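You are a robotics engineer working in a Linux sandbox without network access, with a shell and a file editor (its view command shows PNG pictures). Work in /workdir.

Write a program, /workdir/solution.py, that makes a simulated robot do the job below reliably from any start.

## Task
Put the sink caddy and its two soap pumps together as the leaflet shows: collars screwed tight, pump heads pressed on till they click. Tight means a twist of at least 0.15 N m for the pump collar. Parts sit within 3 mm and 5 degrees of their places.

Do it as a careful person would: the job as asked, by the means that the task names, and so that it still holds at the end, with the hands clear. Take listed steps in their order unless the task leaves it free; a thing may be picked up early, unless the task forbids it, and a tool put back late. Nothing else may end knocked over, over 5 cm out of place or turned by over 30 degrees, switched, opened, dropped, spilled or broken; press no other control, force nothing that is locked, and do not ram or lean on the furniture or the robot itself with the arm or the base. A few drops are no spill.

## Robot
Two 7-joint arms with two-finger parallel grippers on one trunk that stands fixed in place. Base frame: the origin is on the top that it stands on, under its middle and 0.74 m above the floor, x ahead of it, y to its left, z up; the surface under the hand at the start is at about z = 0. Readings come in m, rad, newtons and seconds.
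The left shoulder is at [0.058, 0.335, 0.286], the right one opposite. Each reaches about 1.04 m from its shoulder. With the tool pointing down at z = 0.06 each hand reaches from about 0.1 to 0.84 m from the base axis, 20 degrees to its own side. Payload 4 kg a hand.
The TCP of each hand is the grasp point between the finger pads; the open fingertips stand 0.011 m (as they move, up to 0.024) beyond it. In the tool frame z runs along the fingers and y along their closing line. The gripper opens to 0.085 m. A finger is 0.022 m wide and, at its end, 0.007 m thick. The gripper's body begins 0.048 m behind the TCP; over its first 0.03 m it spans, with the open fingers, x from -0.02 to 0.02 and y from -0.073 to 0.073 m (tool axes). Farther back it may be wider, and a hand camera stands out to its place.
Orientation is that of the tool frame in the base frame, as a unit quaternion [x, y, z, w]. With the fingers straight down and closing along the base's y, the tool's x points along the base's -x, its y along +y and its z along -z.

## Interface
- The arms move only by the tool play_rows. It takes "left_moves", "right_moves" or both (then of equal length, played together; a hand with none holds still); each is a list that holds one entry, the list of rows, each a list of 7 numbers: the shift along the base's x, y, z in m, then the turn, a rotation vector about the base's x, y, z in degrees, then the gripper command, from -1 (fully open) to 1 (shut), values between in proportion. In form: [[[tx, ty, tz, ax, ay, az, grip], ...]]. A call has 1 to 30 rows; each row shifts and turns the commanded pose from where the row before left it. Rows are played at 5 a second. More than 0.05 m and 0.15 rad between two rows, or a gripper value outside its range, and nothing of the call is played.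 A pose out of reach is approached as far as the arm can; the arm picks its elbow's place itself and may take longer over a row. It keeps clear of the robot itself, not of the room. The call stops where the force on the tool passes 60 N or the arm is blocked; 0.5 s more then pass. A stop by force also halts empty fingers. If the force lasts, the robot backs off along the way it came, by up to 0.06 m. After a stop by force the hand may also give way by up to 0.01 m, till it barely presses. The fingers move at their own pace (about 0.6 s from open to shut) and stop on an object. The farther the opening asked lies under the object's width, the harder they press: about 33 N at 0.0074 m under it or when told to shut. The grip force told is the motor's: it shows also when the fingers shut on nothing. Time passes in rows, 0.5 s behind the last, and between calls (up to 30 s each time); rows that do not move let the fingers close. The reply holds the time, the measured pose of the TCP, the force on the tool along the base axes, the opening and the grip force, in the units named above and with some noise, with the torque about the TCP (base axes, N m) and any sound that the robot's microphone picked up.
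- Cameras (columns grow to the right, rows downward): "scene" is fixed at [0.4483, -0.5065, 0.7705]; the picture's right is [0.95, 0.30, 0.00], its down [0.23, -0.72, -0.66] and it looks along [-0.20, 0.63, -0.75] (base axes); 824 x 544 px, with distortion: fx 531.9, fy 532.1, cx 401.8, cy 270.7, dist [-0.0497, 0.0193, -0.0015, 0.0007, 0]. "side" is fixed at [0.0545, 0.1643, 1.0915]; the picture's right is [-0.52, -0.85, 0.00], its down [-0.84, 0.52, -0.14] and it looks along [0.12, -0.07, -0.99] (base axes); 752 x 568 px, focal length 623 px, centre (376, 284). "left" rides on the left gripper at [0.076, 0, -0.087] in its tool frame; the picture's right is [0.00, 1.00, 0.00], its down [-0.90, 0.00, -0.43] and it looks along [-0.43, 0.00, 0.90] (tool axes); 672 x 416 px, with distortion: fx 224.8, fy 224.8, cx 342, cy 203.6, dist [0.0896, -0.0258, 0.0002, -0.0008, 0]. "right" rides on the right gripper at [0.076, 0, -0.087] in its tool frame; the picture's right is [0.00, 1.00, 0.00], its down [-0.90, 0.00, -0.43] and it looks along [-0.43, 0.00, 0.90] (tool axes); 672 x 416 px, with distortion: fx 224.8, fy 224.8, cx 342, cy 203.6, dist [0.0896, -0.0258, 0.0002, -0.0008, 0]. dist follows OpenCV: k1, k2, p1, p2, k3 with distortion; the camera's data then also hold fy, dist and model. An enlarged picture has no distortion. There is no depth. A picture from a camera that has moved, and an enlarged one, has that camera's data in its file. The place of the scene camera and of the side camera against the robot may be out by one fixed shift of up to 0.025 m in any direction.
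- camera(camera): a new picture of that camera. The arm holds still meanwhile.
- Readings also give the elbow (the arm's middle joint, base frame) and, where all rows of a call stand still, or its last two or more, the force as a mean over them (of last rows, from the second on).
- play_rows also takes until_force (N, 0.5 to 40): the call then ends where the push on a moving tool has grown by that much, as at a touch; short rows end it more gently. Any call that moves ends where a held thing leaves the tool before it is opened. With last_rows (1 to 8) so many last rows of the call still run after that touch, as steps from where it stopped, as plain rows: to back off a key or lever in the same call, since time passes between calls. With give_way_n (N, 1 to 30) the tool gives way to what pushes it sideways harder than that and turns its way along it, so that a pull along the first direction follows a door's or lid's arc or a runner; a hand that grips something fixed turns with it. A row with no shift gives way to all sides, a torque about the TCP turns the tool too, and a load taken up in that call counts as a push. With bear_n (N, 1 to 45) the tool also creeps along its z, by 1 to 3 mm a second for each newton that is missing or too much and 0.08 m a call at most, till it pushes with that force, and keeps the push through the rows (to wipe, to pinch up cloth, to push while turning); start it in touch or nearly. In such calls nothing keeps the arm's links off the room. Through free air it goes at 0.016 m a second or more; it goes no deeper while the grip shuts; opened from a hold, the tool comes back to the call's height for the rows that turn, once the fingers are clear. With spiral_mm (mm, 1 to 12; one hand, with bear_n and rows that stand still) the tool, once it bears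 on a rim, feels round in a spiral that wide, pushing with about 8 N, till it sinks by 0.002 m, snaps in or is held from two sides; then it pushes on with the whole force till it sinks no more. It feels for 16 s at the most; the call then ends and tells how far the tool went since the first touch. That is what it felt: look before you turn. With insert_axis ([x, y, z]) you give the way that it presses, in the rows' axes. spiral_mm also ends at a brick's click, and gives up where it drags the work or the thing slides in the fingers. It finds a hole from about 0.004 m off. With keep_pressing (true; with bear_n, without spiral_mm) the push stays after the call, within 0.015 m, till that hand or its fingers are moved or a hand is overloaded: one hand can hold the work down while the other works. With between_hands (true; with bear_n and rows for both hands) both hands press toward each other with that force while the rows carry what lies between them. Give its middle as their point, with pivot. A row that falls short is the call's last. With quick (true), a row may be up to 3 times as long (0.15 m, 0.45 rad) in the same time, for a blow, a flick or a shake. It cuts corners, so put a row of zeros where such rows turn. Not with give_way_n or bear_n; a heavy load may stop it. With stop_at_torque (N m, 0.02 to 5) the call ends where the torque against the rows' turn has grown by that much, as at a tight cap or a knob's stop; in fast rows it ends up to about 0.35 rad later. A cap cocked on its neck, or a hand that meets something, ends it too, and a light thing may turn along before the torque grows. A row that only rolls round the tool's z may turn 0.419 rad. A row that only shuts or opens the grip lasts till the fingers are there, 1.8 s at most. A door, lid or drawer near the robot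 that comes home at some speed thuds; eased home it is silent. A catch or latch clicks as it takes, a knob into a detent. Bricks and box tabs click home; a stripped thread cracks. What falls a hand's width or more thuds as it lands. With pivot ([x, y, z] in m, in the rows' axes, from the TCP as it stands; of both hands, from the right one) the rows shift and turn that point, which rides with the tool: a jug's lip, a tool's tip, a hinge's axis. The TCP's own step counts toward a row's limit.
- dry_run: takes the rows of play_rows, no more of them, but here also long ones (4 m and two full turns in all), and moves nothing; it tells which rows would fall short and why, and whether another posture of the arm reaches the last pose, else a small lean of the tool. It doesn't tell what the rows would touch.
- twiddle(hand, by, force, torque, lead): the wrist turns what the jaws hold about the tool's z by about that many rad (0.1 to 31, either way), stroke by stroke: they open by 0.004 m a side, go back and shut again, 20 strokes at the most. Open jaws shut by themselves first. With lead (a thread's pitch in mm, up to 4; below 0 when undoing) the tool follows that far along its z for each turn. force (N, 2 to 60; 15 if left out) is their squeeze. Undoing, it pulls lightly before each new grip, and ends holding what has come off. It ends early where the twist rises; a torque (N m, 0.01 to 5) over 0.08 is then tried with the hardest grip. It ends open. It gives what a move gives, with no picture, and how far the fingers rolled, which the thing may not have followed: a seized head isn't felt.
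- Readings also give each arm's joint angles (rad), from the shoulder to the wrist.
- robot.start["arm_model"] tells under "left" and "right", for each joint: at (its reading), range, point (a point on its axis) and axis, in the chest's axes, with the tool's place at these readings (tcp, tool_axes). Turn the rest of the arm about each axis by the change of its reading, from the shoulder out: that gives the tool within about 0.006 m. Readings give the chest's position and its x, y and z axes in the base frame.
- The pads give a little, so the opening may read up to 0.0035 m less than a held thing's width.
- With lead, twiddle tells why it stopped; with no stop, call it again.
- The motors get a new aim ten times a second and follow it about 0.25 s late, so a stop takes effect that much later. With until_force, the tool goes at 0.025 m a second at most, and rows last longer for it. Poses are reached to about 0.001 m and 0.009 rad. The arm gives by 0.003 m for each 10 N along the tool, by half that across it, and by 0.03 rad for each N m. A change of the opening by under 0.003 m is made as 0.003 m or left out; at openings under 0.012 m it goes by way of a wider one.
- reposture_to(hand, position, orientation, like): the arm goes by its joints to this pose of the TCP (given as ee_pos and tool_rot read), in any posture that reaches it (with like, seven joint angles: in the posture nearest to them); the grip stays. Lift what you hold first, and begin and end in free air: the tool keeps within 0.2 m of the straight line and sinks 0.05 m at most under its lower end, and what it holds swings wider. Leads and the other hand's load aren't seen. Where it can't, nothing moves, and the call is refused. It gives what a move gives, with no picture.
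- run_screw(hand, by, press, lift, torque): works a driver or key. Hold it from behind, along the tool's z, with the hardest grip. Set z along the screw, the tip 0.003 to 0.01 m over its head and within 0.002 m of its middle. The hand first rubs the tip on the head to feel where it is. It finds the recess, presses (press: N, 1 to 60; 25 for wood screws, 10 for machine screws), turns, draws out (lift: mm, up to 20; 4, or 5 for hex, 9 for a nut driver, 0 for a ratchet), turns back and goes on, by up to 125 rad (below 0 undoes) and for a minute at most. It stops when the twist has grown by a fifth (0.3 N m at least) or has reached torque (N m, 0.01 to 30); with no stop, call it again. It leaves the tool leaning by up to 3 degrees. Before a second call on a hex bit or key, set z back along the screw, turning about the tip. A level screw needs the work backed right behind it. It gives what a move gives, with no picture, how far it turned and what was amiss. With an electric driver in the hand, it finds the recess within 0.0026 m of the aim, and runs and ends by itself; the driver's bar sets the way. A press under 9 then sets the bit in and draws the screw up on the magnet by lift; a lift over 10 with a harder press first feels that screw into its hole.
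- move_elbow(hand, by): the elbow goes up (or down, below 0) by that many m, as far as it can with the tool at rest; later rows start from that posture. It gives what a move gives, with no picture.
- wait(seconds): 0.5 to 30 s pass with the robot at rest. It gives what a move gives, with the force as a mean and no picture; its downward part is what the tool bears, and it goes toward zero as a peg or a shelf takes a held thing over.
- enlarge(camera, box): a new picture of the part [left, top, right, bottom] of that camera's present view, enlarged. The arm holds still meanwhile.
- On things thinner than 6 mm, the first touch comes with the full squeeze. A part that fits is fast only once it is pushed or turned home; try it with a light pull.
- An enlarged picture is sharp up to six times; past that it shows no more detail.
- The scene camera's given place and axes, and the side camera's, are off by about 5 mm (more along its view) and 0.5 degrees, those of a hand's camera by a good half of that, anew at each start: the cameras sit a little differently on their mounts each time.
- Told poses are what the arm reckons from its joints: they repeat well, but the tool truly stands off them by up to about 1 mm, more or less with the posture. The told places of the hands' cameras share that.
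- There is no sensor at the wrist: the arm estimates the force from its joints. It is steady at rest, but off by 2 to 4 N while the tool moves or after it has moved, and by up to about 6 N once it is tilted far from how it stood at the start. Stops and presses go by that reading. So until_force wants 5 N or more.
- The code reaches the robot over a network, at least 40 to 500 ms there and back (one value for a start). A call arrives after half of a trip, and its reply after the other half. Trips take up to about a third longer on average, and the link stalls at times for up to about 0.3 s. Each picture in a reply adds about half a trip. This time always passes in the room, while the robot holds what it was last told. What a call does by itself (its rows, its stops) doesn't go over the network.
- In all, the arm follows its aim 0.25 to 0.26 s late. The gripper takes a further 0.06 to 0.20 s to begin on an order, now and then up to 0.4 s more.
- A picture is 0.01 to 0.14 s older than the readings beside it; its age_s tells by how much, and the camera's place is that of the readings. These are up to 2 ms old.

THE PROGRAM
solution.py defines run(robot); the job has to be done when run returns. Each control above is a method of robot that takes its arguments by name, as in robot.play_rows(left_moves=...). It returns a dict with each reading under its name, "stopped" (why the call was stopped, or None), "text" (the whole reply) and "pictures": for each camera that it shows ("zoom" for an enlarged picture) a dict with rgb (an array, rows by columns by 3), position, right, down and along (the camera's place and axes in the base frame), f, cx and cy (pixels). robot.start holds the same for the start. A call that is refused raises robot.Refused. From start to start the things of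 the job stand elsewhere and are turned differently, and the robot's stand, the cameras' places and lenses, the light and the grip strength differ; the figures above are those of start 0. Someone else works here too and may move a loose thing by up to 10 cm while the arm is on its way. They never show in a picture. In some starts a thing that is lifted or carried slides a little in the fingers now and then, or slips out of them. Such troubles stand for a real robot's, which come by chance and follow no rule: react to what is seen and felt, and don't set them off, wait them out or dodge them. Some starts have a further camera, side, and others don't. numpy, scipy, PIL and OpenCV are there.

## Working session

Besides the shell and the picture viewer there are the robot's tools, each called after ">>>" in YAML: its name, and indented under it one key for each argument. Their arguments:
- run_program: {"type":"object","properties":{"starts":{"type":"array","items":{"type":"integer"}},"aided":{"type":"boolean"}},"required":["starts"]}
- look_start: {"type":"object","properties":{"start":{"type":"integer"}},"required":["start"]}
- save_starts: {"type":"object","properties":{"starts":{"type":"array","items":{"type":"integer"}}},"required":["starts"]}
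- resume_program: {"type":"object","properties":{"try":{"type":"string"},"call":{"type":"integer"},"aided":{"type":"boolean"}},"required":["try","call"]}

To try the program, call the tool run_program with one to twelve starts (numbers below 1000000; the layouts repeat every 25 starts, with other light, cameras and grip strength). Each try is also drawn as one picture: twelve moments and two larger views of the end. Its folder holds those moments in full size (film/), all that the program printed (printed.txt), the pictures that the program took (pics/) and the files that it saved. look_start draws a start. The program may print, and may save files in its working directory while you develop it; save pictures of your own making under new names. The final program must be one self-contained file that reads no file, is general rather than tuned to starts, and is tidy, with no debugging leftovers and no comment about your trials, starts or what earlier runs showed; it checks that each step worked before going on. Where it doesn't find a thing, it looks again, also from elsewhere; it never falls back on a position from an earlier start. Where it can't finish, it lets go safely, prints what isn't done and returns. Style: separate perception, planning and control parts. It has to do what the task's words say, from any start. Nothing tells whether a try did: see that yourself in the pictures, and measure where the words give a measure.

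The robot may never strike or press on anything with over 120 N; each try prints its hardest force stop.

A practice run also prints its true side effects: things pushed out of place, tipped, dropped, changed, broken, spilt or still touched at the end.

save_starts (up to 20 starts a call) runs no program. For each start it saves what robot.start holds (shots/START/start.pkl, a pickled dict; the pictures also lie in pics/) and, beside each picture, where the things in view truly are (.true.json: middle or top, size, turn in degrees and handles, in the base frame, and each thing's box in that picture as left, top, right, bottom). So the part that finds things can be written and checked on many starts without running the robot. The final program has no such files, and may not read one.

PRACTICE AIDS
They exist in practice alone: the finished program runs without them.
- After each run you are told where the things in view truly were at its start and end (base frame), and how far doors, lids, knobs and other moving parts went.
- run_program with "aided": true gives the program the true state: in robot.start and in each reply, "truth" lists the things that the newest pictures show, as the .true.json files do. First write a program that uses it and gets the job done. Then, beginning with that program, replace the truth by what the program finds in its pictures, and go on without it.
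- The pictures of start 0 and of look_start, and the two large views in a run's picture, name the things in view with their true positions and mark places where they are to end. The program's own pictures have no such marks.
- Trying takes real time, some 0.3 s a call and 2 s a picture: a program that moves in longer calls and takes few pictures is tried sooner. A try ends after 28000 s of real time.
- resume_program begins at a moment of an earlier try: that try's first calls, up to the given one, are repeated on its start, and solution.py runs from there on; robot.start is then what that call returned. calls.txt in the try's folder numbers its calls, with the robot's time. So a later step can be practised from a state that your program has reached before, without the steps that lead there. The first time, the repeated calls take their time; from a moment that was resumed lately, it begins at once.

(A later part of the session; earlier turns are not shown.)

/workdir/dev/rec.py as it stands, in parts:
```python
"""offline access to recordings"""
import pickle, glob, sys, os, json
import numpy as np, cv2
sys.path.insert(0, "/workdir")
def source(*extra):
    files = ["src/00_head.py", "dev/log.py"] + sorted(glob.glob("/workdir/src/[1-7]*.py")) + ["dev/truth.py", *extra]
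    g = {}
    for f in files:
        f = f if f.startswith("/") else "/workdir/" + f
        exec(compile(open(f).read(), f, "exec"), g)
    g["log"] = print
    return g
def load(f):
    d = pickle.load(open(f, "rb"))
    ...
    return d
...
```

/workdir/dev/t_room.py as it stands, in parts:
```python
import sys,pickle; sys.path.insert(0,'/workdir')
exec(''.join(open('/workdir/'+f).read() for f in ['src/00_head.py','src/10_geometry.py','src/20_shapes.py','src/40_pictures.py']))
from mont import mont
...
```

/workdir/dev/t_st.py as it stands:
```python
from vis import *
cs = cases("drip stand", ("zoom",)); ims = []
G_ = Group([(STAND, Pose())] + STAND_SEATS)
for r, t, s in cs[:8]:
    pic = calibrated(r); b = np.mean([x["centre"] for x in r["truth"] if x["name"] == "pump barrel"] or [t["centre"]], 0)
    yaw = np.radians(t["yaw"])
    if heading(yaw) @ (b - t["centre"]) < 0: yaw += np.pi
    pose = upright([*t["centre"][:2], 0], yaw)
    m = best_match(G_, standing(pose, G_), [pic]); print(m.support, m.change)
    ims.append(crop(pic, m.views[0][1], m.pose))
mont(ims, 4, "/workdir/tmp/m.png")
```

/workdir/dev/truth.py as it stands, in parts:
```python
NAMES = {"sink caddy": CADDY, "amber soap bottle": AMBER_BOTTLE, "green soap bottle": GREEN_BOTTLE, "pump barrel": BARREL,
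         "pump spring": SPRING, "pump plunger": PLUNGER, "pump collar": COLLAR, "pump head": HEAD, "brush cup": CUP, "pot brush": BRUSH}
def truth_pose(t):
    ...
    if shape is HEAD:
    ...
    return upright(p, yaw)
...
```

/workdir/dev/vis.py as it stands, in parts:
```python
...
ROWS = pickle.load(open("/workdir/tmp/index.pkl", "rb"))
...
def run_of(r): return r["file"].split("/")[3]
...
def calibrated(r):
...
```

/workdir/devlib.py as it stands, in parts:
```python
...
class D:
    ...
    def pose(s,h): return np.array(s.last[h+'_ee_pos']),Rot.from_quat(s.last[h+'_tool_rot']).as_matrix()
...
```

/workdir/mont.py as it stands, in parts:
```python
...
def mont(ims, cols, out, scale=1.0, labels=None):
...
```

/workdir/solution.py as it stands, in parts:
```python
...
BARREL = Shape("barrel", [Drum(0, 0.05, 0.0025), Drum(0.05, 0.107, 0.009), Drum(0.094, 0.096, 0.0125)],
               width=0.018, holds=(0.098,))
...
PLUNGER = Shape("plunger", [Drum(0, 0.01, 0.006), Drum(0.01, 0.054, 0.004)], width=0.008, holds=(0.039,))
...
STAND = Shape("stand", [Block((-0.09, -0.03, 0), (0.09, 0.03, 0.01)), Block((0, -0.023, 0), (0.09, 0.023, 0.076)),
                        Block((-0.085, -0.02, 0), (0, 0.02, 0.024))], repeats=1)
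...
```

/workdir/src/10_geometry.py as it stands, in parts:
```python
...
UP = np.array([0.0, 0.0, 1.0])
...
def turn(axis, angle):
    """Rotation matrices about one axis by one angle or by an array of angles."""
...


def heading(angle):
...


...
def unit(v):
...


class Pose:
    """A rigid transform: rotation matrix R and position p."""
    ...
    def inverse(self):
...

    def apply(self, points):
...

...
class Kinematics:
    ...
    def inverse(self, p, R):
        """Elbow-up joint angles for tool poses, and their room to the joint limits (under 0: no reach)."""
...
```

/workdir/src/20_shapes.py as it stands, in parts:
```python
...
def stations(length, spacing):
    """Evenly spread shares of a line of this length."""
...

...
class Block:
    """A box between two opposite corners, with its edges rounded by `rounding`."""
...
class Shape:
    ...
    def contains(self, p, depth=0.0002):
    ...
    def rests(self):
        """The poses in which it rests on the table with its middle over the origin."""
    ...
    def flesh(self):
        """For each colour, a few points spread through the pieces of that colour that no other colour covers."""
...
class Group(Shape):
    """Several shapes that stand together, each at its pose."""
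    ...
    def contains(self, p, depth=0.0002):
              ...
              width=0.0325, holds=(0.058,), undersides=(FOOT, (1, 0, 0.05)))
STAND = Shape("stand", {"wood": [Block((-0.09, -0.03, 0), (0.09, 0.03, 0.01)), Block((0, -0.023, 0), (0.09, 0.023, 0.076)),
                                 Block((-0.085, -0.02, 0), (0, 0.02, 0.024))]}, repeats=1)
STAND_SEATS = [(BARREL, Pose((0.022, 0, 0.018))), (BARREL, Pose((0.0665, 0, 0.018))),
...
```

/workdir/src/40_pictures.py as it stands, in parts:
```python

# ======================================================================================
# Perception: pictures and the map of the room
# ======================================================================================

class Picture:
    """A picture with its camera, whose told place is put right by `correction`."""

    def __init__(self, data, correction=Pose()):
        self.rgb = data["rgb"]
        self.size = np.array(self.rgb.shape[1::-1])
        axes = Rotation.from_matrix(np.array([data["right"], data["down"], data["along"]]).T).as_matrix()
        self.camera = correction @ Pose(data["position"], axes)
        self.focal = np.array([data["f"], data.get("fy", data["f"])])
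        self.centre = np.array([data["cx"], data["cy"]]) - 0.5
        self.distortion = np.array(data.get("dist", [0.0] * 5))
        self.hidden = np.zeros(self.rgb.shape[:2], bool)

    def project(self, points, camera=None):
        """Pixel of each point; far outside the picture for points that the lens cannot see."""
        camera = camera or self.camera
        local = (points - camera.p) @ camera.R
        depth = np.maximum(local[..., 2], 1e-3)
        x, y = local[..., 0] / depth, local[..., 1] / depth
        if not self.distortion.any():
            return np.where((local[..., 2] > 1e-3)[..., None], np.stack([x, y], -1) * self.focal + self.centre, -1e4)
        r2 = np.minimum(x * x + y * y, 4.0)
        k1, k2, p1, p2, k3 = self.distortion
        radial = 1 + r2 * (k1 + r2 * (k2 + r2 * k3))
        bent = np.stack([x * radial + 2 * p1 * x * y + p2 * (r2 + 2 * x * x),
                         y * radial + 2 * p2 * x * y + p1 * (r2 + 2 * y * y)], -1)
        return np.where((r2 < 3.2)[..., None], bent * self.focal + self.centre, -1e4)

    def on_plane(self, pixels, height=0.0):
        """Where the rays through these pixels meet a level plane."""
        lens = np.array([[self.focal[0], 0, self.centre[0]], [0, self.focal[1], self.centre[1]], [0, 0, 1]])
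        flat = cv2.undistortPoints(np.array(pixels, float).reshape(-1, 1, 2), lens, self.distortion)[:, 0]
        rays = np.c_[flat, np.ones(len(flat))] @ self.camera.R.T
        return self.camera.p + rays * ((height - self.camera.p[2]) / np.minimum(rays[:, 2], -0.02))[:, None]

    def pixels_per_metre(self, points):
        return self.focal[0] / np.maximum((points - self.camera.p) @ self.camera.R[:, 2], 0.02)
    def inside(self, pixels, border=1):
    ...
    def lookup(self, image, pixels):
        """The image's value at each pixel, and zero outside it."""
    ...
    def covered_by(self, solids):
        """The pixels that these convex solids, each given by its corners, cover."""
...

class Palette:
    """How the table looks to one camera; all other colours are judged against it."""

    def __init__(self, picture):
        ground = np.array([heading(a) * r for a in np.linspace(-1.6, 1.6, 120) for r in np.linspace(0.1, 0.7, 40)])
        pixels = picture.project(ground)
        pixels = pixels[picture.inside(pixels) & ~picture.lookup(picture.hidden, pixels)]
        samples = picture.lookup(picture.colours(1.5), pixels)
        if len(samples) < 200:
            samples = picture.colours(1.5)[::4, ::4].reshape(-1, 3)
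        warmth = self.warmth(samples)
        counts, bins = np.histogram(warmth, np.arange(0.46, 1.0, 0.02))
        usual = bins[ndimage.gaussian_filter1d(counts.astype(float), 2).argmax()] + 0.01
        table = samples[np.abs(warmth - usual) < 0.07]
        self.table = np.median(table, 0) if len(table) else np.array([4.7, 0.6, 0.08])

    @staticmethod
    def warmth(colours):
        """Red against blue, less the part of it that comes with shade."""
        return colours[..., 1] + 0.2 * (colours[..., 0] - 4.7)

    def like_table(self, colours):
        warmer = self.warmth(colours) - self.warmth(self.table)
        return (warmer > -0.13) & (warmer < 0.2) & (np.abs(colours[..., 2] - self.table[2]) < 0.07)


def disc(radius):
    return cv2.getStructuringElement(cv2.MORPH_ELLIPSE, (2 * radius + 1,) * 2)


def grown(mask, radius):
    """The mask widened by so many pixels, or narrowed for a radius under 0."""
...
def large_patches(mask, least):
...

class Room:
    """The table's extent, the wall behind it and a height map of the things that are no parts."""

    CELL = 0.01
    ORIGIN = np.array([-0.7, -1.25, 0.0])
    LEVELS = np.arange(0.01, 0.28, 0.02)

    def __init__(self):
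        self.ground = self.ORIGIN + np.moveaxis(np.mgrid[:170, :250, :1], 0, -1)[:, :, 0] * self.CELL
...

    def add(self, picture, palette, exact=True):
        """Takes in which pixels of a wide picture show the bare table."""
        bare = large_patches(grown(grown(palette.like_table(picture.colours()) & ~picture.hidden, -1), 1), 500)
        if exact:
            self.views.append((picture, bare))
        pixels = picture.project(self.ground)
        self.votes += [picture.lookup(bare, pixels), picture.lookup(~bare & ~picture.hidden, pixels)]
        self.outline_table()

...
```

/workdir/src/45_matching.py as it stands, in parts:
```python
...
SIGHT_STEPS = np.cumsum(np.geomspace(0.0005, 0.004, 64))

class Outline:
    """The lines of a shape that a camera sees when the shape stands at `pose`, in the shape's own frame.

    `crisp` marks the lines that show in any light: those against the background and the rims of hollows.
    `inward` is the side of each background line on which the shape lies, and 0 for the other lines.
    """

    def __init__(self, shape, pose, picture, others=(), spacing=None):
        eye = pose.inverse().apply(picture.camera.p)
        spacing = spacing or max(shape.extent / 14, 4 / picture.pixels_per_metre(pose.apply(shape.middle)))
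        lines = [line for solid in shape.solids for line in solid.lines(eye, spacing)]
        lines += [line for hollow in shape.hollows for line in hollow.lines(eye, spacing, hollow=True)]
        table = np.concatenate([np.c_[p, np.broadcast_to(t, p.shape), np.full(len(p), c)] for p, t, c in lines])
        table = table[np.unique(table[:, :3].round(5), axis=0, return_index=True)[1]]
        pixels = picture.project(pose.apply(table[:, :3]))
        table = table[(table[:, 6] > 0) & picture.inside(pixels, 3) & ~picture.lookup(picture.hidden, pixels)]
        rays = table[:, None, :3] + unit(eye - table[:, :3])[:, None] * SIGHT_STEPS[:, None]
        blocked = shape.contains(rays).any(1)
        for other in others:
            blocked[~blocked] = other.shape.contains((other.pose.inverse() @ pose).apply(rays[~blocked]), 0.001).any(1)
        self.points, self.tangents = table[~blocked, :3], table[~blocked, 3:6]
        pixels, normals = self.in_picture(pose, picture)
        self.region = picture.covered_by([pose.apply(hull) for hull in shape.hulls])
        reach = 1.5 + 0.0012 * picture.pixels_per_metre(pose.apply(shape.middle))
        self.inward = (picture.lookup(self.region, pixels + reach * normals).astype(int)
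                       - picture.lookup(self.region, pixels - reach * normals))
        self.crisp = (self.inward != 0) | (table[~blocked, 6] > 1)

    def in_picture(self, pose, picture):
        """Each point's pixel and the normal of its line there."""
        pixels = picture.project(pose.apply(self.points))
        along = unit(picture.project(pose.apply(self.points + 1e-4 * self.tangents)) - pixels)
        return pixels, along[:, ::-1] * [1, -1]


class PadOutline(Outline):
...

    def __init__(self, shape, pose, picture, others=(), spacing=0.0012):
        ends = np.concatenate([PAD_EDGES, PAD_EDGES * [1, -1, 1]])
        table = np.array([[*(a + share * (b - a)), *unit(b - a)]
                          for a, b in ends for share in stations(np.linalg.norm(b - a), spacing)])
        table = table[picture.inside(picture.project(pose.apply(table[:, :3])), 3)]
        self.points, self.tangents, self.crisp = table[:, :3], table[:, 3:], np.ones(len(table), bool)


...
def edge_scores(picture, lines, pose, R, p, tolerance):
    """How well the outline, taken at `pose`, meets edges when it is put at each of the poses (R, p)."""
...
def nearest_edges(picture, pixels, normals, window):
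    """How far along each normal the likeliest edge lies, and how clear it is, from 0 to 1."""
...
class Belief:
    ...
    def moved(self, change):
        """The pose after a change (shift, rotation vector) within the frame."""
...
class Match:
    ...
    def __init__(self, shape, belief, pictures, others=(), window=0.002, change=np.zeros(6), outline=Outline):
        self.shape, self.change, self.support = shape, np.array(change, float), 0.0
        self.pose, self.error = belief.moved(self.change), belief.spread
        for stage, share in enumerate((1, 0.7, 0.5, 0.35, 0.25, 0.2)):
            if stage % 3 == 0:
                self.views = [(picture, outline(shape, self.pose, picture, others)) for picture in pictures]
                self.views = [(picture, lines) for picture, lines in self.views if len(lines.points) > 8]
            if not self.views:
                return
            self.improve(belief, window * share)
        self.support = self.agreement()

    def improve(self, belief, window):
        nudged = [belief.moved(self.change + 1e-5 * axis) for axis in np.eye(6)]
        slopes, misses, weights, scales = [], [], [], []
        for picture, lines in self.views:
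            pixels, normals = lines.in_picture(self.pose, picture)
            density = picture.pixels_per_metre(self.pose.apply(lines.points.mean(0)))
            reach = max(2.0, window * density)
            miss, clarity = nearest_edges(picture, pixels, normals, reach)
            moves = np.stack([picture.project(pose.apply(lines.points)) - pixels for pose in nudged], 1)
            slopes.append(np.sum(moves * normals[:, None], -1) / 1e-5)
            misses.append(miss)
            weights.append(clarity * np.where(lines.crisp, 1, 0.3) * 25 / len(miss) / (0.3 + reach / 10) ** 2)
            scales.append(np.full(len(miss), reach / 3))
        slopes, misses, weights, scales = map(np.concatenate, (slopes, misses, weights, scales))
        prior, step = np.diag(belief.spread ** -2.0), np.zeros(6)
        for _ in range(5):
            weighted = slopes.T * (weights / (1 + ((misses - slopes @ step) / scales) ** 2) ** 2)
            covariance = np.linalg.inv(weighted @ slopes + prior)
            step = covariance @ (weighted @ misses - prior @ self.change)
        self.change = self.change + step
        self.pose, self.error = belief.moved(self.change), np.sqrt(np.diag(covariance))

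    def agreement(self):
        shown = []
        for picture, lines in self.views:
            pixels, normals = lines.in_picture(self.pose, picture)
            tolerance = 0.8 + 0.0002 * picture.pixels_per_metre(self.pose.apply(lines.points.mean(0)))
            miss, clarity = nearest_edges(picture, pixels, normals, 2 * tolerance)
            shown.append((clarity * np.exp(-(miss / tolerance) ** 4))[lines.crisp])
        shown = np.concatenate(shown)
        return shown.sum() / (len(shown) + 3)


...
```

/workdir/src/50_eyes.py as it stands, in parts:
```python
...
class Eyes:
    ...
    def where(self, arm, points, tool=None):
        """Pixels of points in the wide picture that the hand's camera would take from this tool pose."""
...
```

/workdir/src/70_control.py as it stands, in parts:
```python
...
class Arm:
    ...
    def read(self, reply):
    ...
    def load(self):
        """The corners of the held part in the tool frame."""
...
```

View /workdir/tmp/m.png

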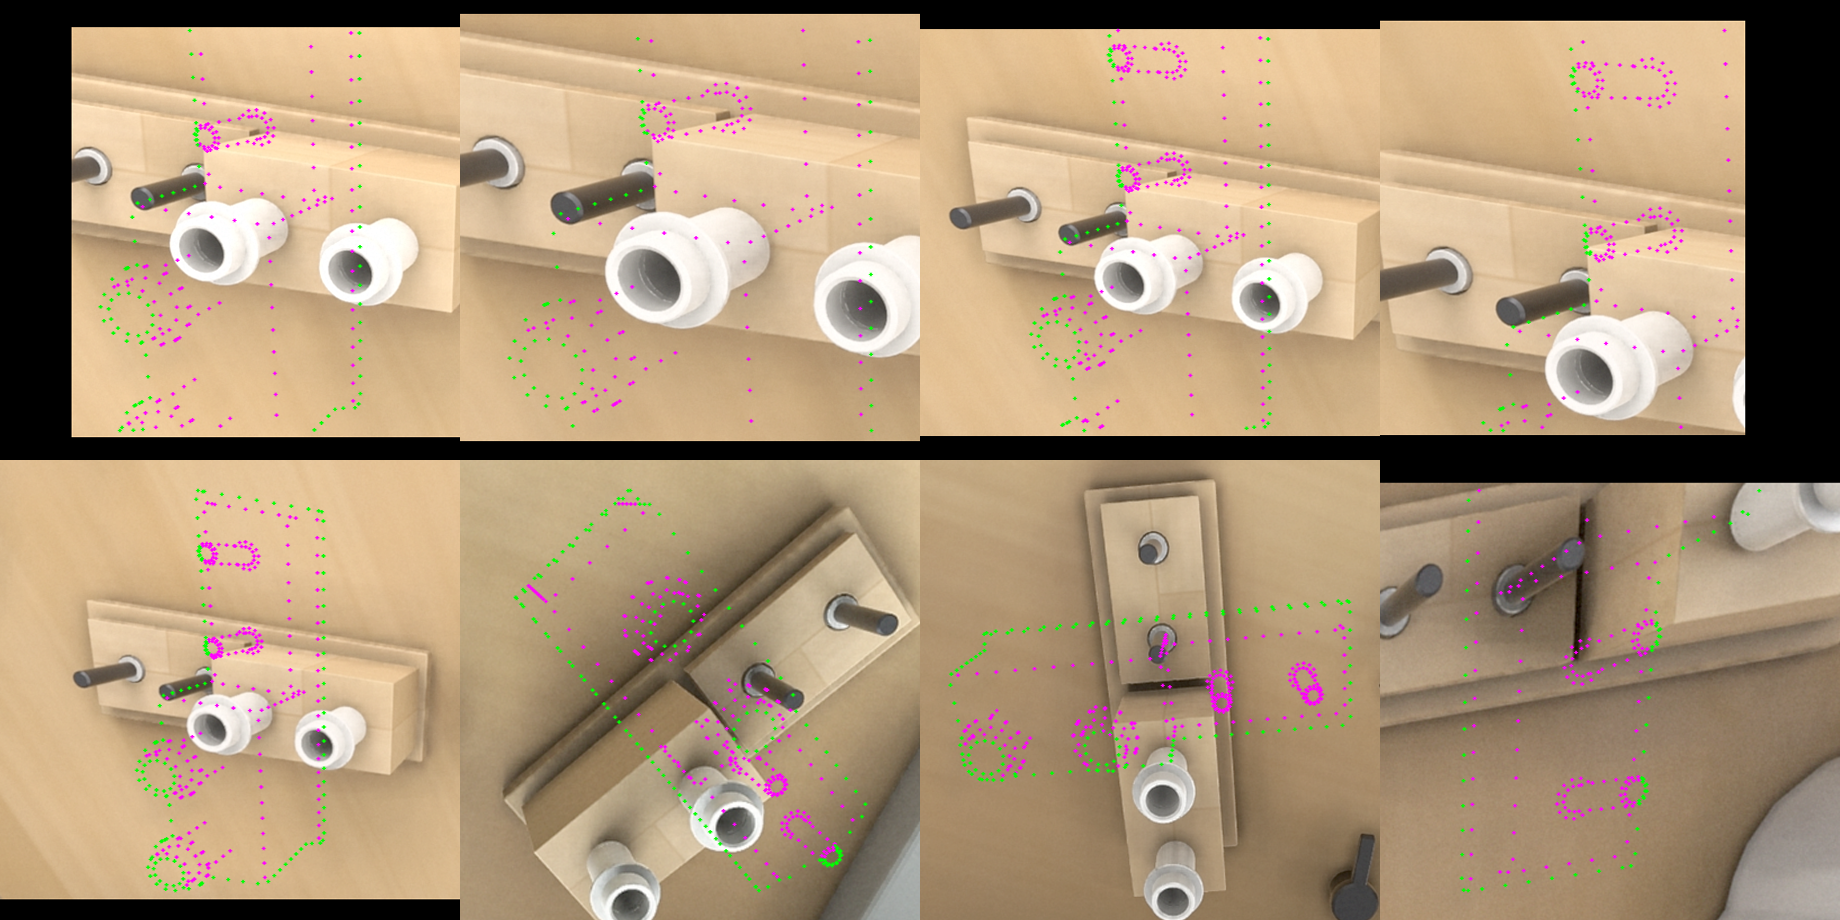

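```bash
cd /workdir; python - <<'EOF'
p = "src/45_matching.py"; s = open(p).read()
a = s.index("class Outline:"); b = s.index("    def in_picture(self, pose, picture):")
s = s[:a] + '''class Outline:
    """The lines of a shape that a camera sees when the shape stands at `pose`, in the shape's own frame.

    `crisp` marks the lines that show in any light: the borders of each colour and the rims of hollows.
    `inward` is the side of each border on which its colour lies, and 0 for the other lines.
    """

    def __init__(self, shape, pose, picture, others=()):
        eye = pose.inverse().apply(picture.camera.p)
        density = picture.pixels_per_metre(pose.apply(shape.middle))
        spacing, names = max(shape.extent / 16, 4 / density), sorted(set(shape.colours))
        lines = [(*line, names.index(colour)) for solid, colour in zip(shape.solids, shape.colours)
                 for line in solid.lines(eye, spacing)]
        lines += [(*line, -1) for hollow in shape.hollows for line in hollow.lines(eye, spacing, hollow=True)]
        table = np.concatenate([np.c_[p, np.broadcast_to([*rest], (len(p), 2)), np.broadcast_to(along, p.shape)]
                                for p, along, *rest in lines])
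        table = table[np.unique(table[:, :3].round(5), axis=0, return_index=True)[1]]
        pixels = picture.project(pose.apply(table[:, :3]))
        table = table[(table[:, 3] > 0) & picture.inside(pixels, 3) & ~picture.lookup(picture.hidden, pixels)]
        rays = table[:, None, :3] + unit(eye - table[:, :3])[:, None] * SIGHT_STEPS[:, None]
        blocked = shape.contains(rays).any(1)
        for other in others:
            blocked[~blocked] = other.shape.contains((other.pose.inverse() @ pose).apply(rays[~blocked]), 0.001).any(1)
        self.points, (crispness, colour), self.tangents = table[~blocked, :3], table[~blocked, 3:5].T, table[~blocked, 5:]
        pixels, normals = self.in_picture(pose, picture)
        reach, self.inward = normals * (1.5 + 0.0012 * density), np.zeros(len(pixels))
        for index, name in enumerate(names):
            region = picture.covered_by([pose.apply(h) for h, c in zip(shape.hulls, shape.colours) if c == name])
            sides = picture.lookup(region, pixels + reach).astype(int) - picture.lookup(region, pixels - reach)
            self.inward[colour == index] = sides[colour == index]
        self.crisp = (self.inward != 0) | (crispness > 1)

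''' + s[b:]
s = s.replace('''    def __init__(self, shape, pose, picture, others=(), spacing=0.0012):''', '''    def __init__(self, shape, pose, picture, others=()):''')
s = s.replace("stations(np.linalg.norm(b - a), spacing)])", "stations(np.linalg.norm(b - a), 0.0012)])")
s = s.replace('''        self.points, self.tangents, self.crisp = table[:, :3], table[:, 3:], np.ones(len(table), bool)''',
'''        self.points, self.tangents = table[:, :3], table[:, 3:]
        self.crisp, self.inward = np.ones(len(table), bool), np.zeros(len(table))''')
a = s.index("    def improve(self"); b = s.index("    def agreement(self)")
s = s[:a] + '''    def improve(self, belief, window):
        """One robust least-squares step; a seventh unknown lets all borders swell or shrink alike."""
        nudged = [belief.moved(self.change + 1e-5 * axis) for axis in np.eye(6)]
        slopes, misses, weights, scales = [], [], [], []
        for picture, lines in self.views:
            pixels, normals = lines.in_picture(self.pose, picture)
            density = picture.pixels_per_metre(self.pose.apply(lines.points.mean(0)))
            reach, swelling = max(2.0, window * density), -lines.inward * density
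            miss, clarity = nearest_edges(picture, pixels + normals * swelling[:, None] * self.swell, normals, reach)
            moves = np.stack([picture.project(pose.apply(lines.points)) - pixels for pose in nudged], 1)
            slopes.append(np.c_[np.sum(moves * normals[:, None], -1) / 1e-5, swelling])
            misses.append(miss)
            weights.append(clarity * np.where(lines.crisp, 1, 0.3) * 25 / len(miss) / (0.3 + reach / 10) ** 2)
            scales.append(np.full(len(miss), reach / 3))
        slopes, misses, weights, scales = map(np.concatenate, (slopes, misses, weights, scales))
        prior, state, step = np.diag(np.r_[belief.spread, 0.0001] ** -2.0), np.r_[self.change, self.swell], np.zeros(7)
        for _ in range(5):
            weighted = slopes.T * (weights / (1 + ((misses - slopes @ step) / scales) ** 2) ** 2)
            covariance = np.linalg.inv(weighted @ slopes + prior)
            step = covariance @ (weighted @ misses - prior @ state)
        self.change, self.swell = (state + step)[:6], np.clip((state + step)[6], -0.0003, 0.0003)
        self.pose, self.error = belief.moved(self.change), np.sqrt(np.diag(covariance))[:6]

''' + s[b:]
s = s.replace("self.shape, self.change, self.support = shape, np.array(change, float), 0.0", "self.shape, self.change, self.support, self.swell = shape, np.array(change, float), 0.0, 0.0")
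s = s.replace('''            tolerance = 0.8 + 0.0002 * picture.pixels_per_metre(self.pose.apply(lines.points.mean(0)))
            miss, clarity = nearest_edges(picture, pixels, normals, 2 * tolerance)''', '''            density = picture.pixels_per_metre(self.pose.apply(lines.points.mean(0)))
            tolerance, swelling = 0.8 + 0.0002 * density, -lines.inward * density * self.swell
            miss, clarity = nearest_edges(picture, pixels + normals * swelling[:, None], normals, 2 * tolerance)''')
open(p, "w").write(s)
p = "src/20_shapes.py"; s = open(p).read()
s = s.replace("Block((0, -0.023, 0), (0.09, 0.023, 0.076))", "Block((0, -0.022, 0), (0.088, 0.022, 0.076))").replace("Block((-0.085, -0.02, 0), (0, 0.02, 0.024))", "Block((-0.084, -0.022, 0), (-0.004, 0.022, 0.024))")
open(p, "w").write(s)
EOF
cd dev; sed -i 's/yaw = np.radians(t\["yaw"\])/yaw = np.radians(t["yaw"] + 90)/' t_st.py; python t_st.py
```

```text
0.6907600568939944 [ 0.0004 -0.0001 -0.0003 -0.0026  0.0001  0.0031]
0.7013100868815294 [ 0.0004 -0.0001 -0.0005 -0.0022 -0.0022  0.0037]
0.6780396483493512 [ 0.0005 -0.0001 -0.0002 -0.0021  0.001   0.0022]
0.7572610197965332 [ 0.0007 -0.0001 -0.0002 -0.0009  0.001   0.0022]
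0.656560178815298 [ 0.0005 -0.0001 -0.0003 -0.0019 -0.      0.0038]
0.669379921861395 [ 0.0015  0.0005 -0.0003  0.0012 -0.0013  0.0009]
0.699827023572521 [ 0.0011 -0.0013 -0.     -0.0002  0.0005 -0.0067]
0.6201230995549437 [-0.0003 -0.0014 -0.0001 -0.0004  0.0005  0.0036]
```

View /workdir/tmp/m.png

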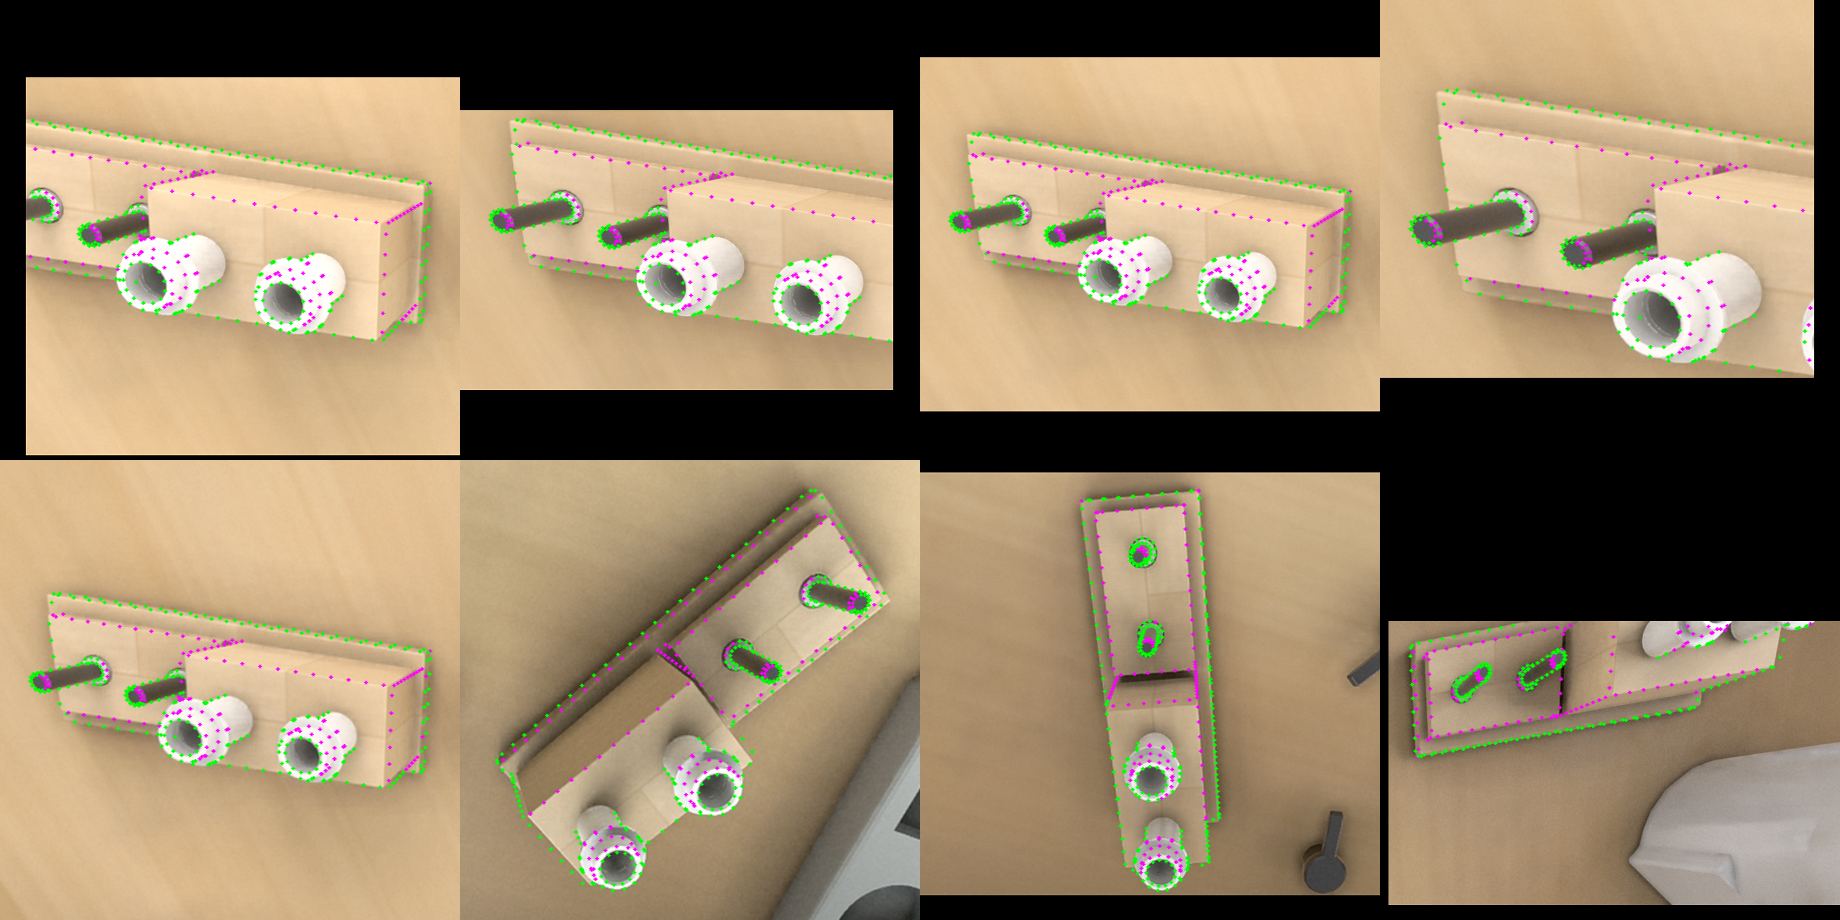

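```bash
cd /workdir; python - <<'EOF'
p = "src/40_pictures.py"; s = open(p).read()
a = s.index("class Palette:"); b = s.index("def disc(radius):")
s = s[:a] + s[b:]
a = s.index("class Room:")
s = s[:a] + '''def ramp(value, low, high):
    """Goes from 0 at `low` to 1 at `high`."""
    return np.clip((value - low) / (high - low), 0, 1)


class Scan:
    """A wide picture sorted into the bare table, which is smooth and of one warm colour, and the parts' colours."""

    def __init__(self, picture):
        self.picture = picture
        colours = picture.colours()
        brightness, warmth, greenness = np.moveaxis(colours, -1, 0)
        slopes = [cv2.Sobel(picture.colours(1.0), -1, k, 1 - k, scale=1 / 8) for k in (0, 1)]
        self.roughness = np.linalg.norm(np.dstack(slopes), axis=-1) * np.exp(np.minimum(brightness - 4.4, 0))
        smooth = (self.roughness < 0.03) & ~picture.hidden
        tone = warmth + 0.2 * (brightness - 4.7)
        counts, bins = np.histogram(tone[smooth & (np.abs(greenness - 0.07) < 0.07)], np.arange(0.46, 1.0, 0.02))
        usual = bins[ndimage.gaussian_filter1d(counts.astype(float), 2).argmax()] + 0.01
        glaring = (picture.smooth[..., 0] > 244) & (warmth > 0.12)
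        wooden = ((tone > usual - 0.13) | glaring) & (tone < usual + 0.22) & (np.abs(greenness - 0.07) < 0.09)
        self.bare = large_patches(grown(grown(wooden & smooth, -1), 1), 500)
        lighter, warmer, _ = np.moveaxis(colours - self.table_around(colours), -1, 0)
        neutral = ramp(np.abs(warmth - 0.05), 0.35, 0.15) * ramp(np.abs(greenness), 0.12, 0.06)
        self.shades = {
            "amber": ramp(warmer, 0.12, 0.35),
            "green": ramp(greenness, 0.15, 0.25),
            "grey": neutral,
            "white": neutral * ramp(lighter, -0.5, -0.2),
            "black": ramp(lighter, -0.15, -0.5) * ramp(warmer, 0.15, -0.05) * ramp(np.abs(greenness), 0.16, 0.1),
            "steel": ramp(warmer, -0.04, -0.16) * ramp(np.abs(warmth - 0.2), 0.6, 0.45) * ramp(greenness, 0.16, 0.1),
            "mirror": ~self.bare * ramp(np.abs(warmth - 0.3), 0.7, 0.5) * ramp(np.abs(greenness - 0.04), 0.14, 0.1),
            "wood": grown(~self.bare, 3) * ramp(np.abs(warmer + 0.05), 0.35, 0.25) * ramp(lighter, -0.9, -0.5)}

    def table_around(self, colours):
        """The colour of the bare table nearest to each pixel."""
        weighted = cv2.resize(np.dstack([colours, np.ones(self.bare.shape)]) * self.bare[..., None], None,
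                              fx=0.25, fy=0.25, interpolation=cv2.INTER_AREA)
        spread = sum(cv2.GaussianBlur(weighted, (0, 0), reach) / reach ** 3 for reach in (2, 6, 18))
        return cv2.resize(spread[..., :3] / (spread[..., 3:] + 1e-12), self.picture.size)

    def share(self, shade, points):
        """The mean of a map over the last axis of these points, leaving out those that cannot be seen."""
        pixels = self.picture.project(points)
        seen = self.picture.lookup(~self.picture.hidden, pixels)
        return np.sum(self.picture.lookup(shade, pixels) * seen, -1) / np.maximum(seen.sum(-1), 0.6 * seen.shape[-1])

    def likeness(self, shape, R, p):
        """How well the shape's colours show at each of the poses (R, p)."""
        return np.min([self.share(self.shades[colour], points @ R.transpose(0, 2, 1) + p[:, None])
                       for colour, points in shape.flesh.items()], 0)


''' + s[a:]
s = s.replace('''    def add(self, picture, palette, exact=True):
        """Takes in which pixels of a wide picture show the bare table."""
        bare = large_patches(grown(grown(palette.like_table(picture.colours()) & ~picture.hidden, -1), 1), 500)
''', '''    def add(self, scan, exact=True):
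        """Takes in which pixels of a wide picture show the bare table."""
        picture, bare = scan.picture, scan.bare
''')
open(p, "w").write(s)
EOF
cd dev; cat > t_scan.py <<'EOF'
from vis import *
import time
rs = [r for r in ROWS if r["key"] in ("left", "right") and r["tag"] == "survey"]
pick = [r for r in rs if any(t["name"] == "pot brush" for t in r["truth"])]
sel = []
for r in pick:
    pic = calibrated(r); t = [t for t in r["truth"] if t["name"] == "pot brush"][0]; px = pic.project(np.array(t["centre"]))
    if pic.inside(px, 30) and px[1] < 230 and run_of(r) not in [run_of(s) for s in sel]: sel.append(r)
ims = []
for r in sel[:12]:
    pic = calibrated(r); t0 = time.time(); s = Scan(pic); print(time.time() - t0)
    im = pic.rgb[..., ::-1].copy(); im[s.bare] = im[s.bare] * 0.4 + [60, 0, 0]; ims.append(im[:300])
mont(ims, 3, "/workdir/tmp/m.png", 1.0, [run_of(r) for r in sel[:12]])
EOF
python t_scan.py | tail -2
```

```text
0.047541141510009766
0.05380725860595703
```

View /workdir/tmp/m.png

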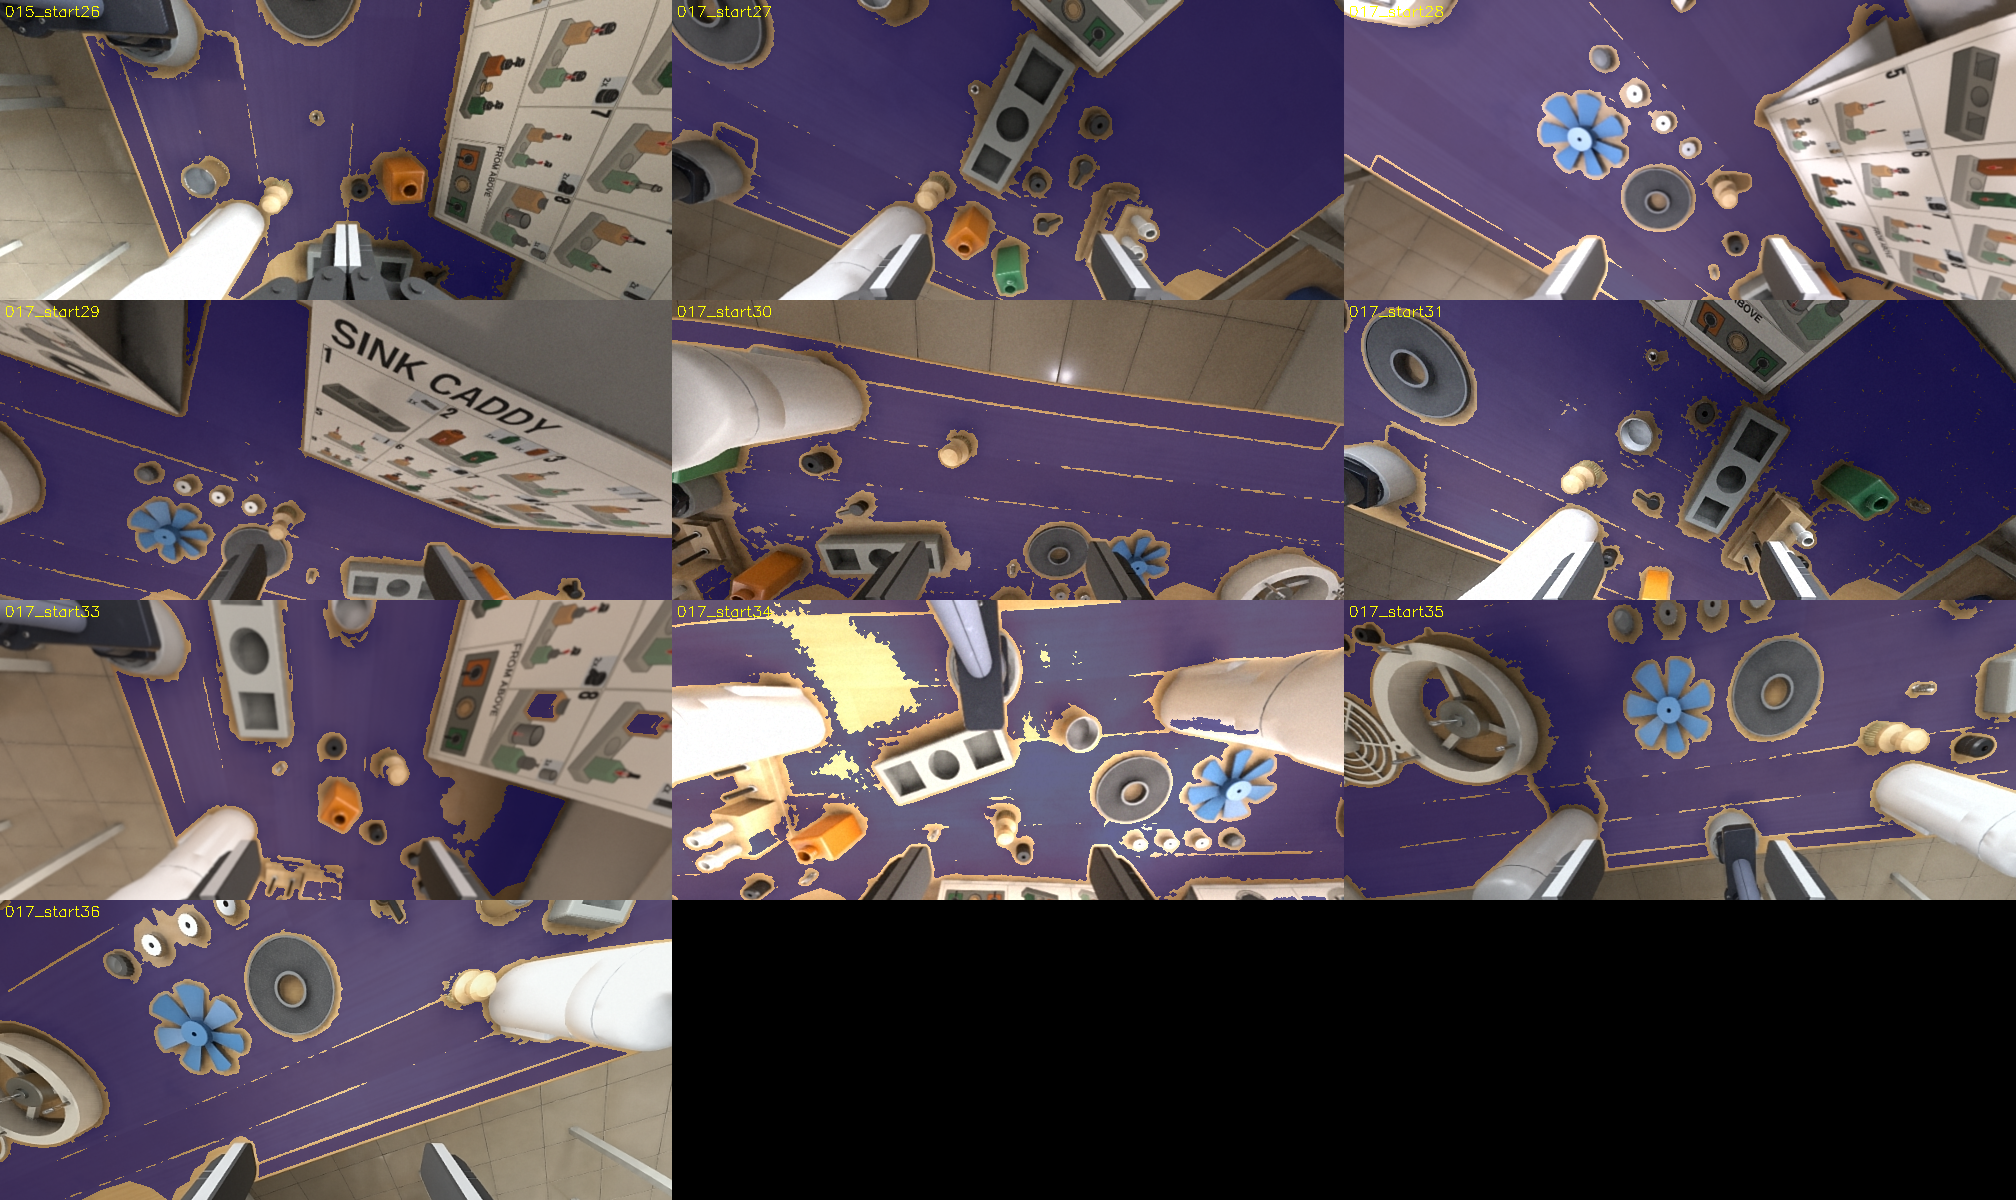

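```bash
cd /workdir; python - <<'EOF'
p = "src/40_pictures.py"; s = open(p).read()
a = s.index("class Scan:"); b = s.index("        lighter, warmer, _ =")
s = s[:a] + '''class Scan:
    """A wide picture sorted into the table's warm colour, the smooth and bare part of that, and the parts' colours."""

    def __init__(self, picture):
        self.picture = picture
        colours = picture.colours()
        brightness, warmth, greenness = np.moveaxis(colours, -1, 0)
        slopes = [cv2.Sobel(picture.colours(1.0), -1, k, 1 - k, scale=1 / 8) for k in (0, 1)]
        smooth = np.linalg.norm(np.dstack(slopes), axis=-1) * np.exp(np.minimum(brightness - 4.4, 0)) < 0.035
        tone, untinted = warmth + 0.2 * (brightness - 4.7), np.abs(greenness - 0.07) < 0.09
        counts, bins = np.histogram(tone[smooth & untinted & ~picture.hidden], np.arange(0.46, 1.0, 0.02))
        usual = bins[ndimage.gaussian_filter1d(counts.astype(float), 2).argmax()] + 0.01
        glaring = (picture.smooth[..., 0] > 244) & (warmth > 0.12) & (tone < usual + 0.22)
        wooden = ((tone > usual - 0.13) & (tone < usual + 0.22) & untinted | glaring) & ~picture.hidden
        self.table = large_patches(grown(grown(wooden, -1), 1), 500)
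        self.bare = self.table & grown(grown(large_patches(self.table & smooth, 300), 2), -2)
''' + s[b:]
s = s.replace("picture, bare = scan.picture, scan.bare", "picture, bare = scan.picture, scan.table")
open(p, "w").write(s)
open("src/47_search.py", "w").write('''

# ======================================================================================
# Perception: finding parts on the table
# ======================================================================================

class Sighting:
    """A pose at which a part seems to lie, and how strong the evidence for that is."""

    def __init__(self, shape, pose, score):
        self.shape, self.pose, self.score = shape, pose, score

    @property
    def middle(self):
        return self.pose.apply(self.shape.middle)


def places_with_colour(scan, shape, rest, spots):
    """Those spots and headings at which the resting shape would show its colours amid bare table."""
    footprint = rest.apply(shape.corners) * [1, 1, 0]
    reach = np.linalg.norm(footprint, axis=1).max()
    repeats = shape.repeats if abs(rest.R[2, 2]) > 0.99 else 1
    count = math.ceil(2 * math.pi / repeats * reach / 0.007) if repeats else 1
    yaws = np.arange(count) * 2 * math.pi / (count * max(repeats, 1))
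    around = np.array([footprint[np.argmax(footprint @ heading(a))] + 0.012 * heading(a) for a in np.arange(12) * math.pi / 6])
    found = []
    for yaw, R in zip(yaws, turn(UP, yaws)):
        near = spots
        for colour, points in sorted(shape.flesh.items(), key=lambda item: item[0] == "wood"):
            points = rest.apply(points) @ R.T
            near = near[scan.share(scan.shades[colour], near[:, None] + points[:3]) > 0.25]
            near = near[scan.share(scan.shades[colour], near[:, None] + points) > 0.45]
        near = near[scan.share(scan.bare, near[:, None] + around @ R.T) > 0.15]
        found.append(np.c_[near, np.full(len(near), yaw)])
    return np.concatenate(found)


def sightings(scan, shape, rest, spots):
    """Where a wide picture suggests that the shape lies in this resting pose, best first."""
    places = places_with_colour(scan, shape, rest, spots)
    R = turn(UP, places[:, 3]).reshape(-1, 3, 3)
    R, p = R @ rest.R, places[:, :3] + R @ rest.p
    likeness, scores = scan.likeness(shape, R, p), np.zeros(len(places))
    _, patches = np.unique(np.rint(places / [0.07, 0.07, 1, 0.8]), axis=0, return_inverse=True)
    for patch in sorted(set(patches), key=lambda k: -likeness[patches == k].max())[:40]:
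        rows = np.flatnonzero(patches == patch)
        pose = Pose(*(x[rows[likeness[rows].argmax()]] for x in (p, R)))
        lines = Outline(shape, pose, scan.picture)
        scores[rows] = edge_scores(scan.picture, lines, pose, R[rows], p[rows], 0.004) * np.sqrt(likeness[rows])
    found = []
    while len(scores) and scores.max() > 0.15 and len(found) < 6:
        best = scores.argmax()
        found.append(Sighting(shape, Pose(p[best], R[best]), scores[best]))
        scores[np.linalg.norm(places[:, :2] - places[best, :2], axis=1) < shape.extent] = 0
    return found
''')
EOF
cd dev; cat > t_find.py <<'EOF'
from vis import *
import time, collections
LOADED = Group([(STAND, Pose())] + STAND_SEATS)
SH = {n: s for n, s in NAMES.items() if s not in (BARREL, PLUNGER)}; SH["drip stand"] = LOADED
res = collections.defaultdict(list); T = collections.defaultdict(float); n = 0
rs = [r for r in ROWS if r["key"] in ("left", "right") and r["tag"] in ("survey",)]
for r in rs[int(sys.argv[1])::2]:
    pic = calibrated(r); scan = Scan(pic); n += 1
    grid = np.stack(np.meshgrid(np.arange(-0.3, 0.75, 0.004), np.arange(-0.9, 0.9, 0.004), [0]), -1).reshape(-1, 3)
    px = pic.project(grid); grid = grid[pic.inside(px, 2) & (unit(pic.camera.p - grid)[:, 2] > 0.6) & ~pic.lookup(pic.hidden, px)]
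    for name, shape in SH.items():
        t0 = time.time(); spots = grid if shape.extent < 0.06 else grid[(np.rint(grid[:, :2] / 0.004) % 2 == 0).all(1)]
        if not len(spots): spots = grid[::3]
        found = sightings(scan, shape, shape.rests[0], spots); T[name] += time.time() - t0
        ts = [t for t in r["truth"] if t["name"] == name]
        dist = lambda f, t: np.linalg.norm((f.pose.p - (truth_pose(t).p if name in NAMES else t["centre"]))[:2])
        false = [f for f in found if all(dist(f, t) > 0.015 for t in ts)]
        for t in ts:
            P = np.array([*t["centre"][:2], 0]); px = pic.project(P + np.array([[0, 0, 0], [0, 0, t["foot_top_z"][1]]]))
            if not pic.inside(px, 12).all() or pic.lookup(pic.hidden, px).any() or unit(pic.camera.p - P)[2] < 0.66: continue
            hit = [f for f in found if dist(f, t) < 0.015]
            res[name].append((hit[0].score if hit else 0, sum(f.score > (hit[0].score if hit else 0) for f in false), dist(hit[0], t) if hit else np.nan, r["file"], t["centre"]))
        res["false " + name] += [(f.score, r["file"], f.pose.p) for f in false]
pickle.dump((dict(res), dict(T), n), open(f"/workdir/tmp/f{sys.argv[1]}.pkl", "wb"))
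EOF
cat > t_find2.py <<'EOF'
import pickle, numpy as np
np.set_printoptions(precision=2, suppress=True, linewidth=200)
A = [pickle.load(open(f"/workdir/tmp/f{k}.pkl", "rb")) for k in (0, 1)]; n = A[0][2] + A[1][2]
for name in A[0][1]:
    R = A[0][0].get(name, []) + A[1][0].get(name, []); F = np.array([f[0] for a in A for f in a[0]["false " + name]] or [0])
    S = np.array([r[0] for r in R]); print("%-18s n=%3d found %.2f score" % (name, len(R), (S > 0).mean()), np.percentile(S[S > 0], [5, 25, 50]), "outranked", np.bincount([r[1] for r in R if r[0] > 0]), "err", (np.nanpercentile([r[2] for r in R], [50, 95]) * 1000).round(1), "false/pic %.1f" % (len(F) / n), np.percentile(F, [50, 90, 100]), "t %.2f" % ((A[0][1][name] + A[1][1][name]) / n))
EOF
export OMP_NUM_THREADS=1; time (python t_find.py 0 & python t_find.py 1; wait); python t_find2.py
```

```text
sink caddy         n= 44 found 0.95 score [0.68 0.74 0.79] outranked [42] err [4.5 7.2] false/pic 4.7 [0.33 0.45 0.61] t 1.40
amber soap bottle  n= 31 found 1.00 score [0.63 0.66 0.68] outranked [31] err [3.6 7.2] false/pic 0.5 [0.27 0.46 0.59] t 0.06
green soap bottle  n= 35 found 1.00 score [0.61 0.67 0.69] outranked [31  4] err [4.1 7.5] false/pic 0.8 [0.33 0.63 0.73] t 0.07
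pump spring        n= 78 found 0.68 score [0.43 0.47 0.51] outranked [25  5  9  4  8  2] err [2.2 6. ] false/pic 5.6 [0.48 0.6  0.82] t 0.13
pump collar        n= 84 found 0.96 score [0.61 0.7  0.75] outranked [81] err [2.8 5.8] false/pic 5.3 [0.39 0.5  0.64] t 0.09
pump head          n= 69 found 0.41 score [0.55 0.68 0.72] outranked [25  3] err [2.4 6.9] false/pic 5.7 [0.4  0.54 0.69] t 1.38
brush cup          n= 35 found 0.77 score [0.6  0.68 0.72] outranked [26  0  1] err [2.2 4.7] false/pic 5.8 [0.46 0.56 0.86] t 0.16
pot brush          n= 36 found 0.92 score [0.49 0.58 0.62] outranked [28  5] err [3.2 5.1] false/pic 5.7 [0.39 0.5  0.7 ] t 0.22
drip stand         n= 15 found 0.87 score [0.35 0.41 0.48] outranked [13] err [4.2 9.1] false/pic 4.4 [0.23 0.31 0.58] t 1.80
real	6m56.267s
user	13m25.519s
sys	0m7.607s
```

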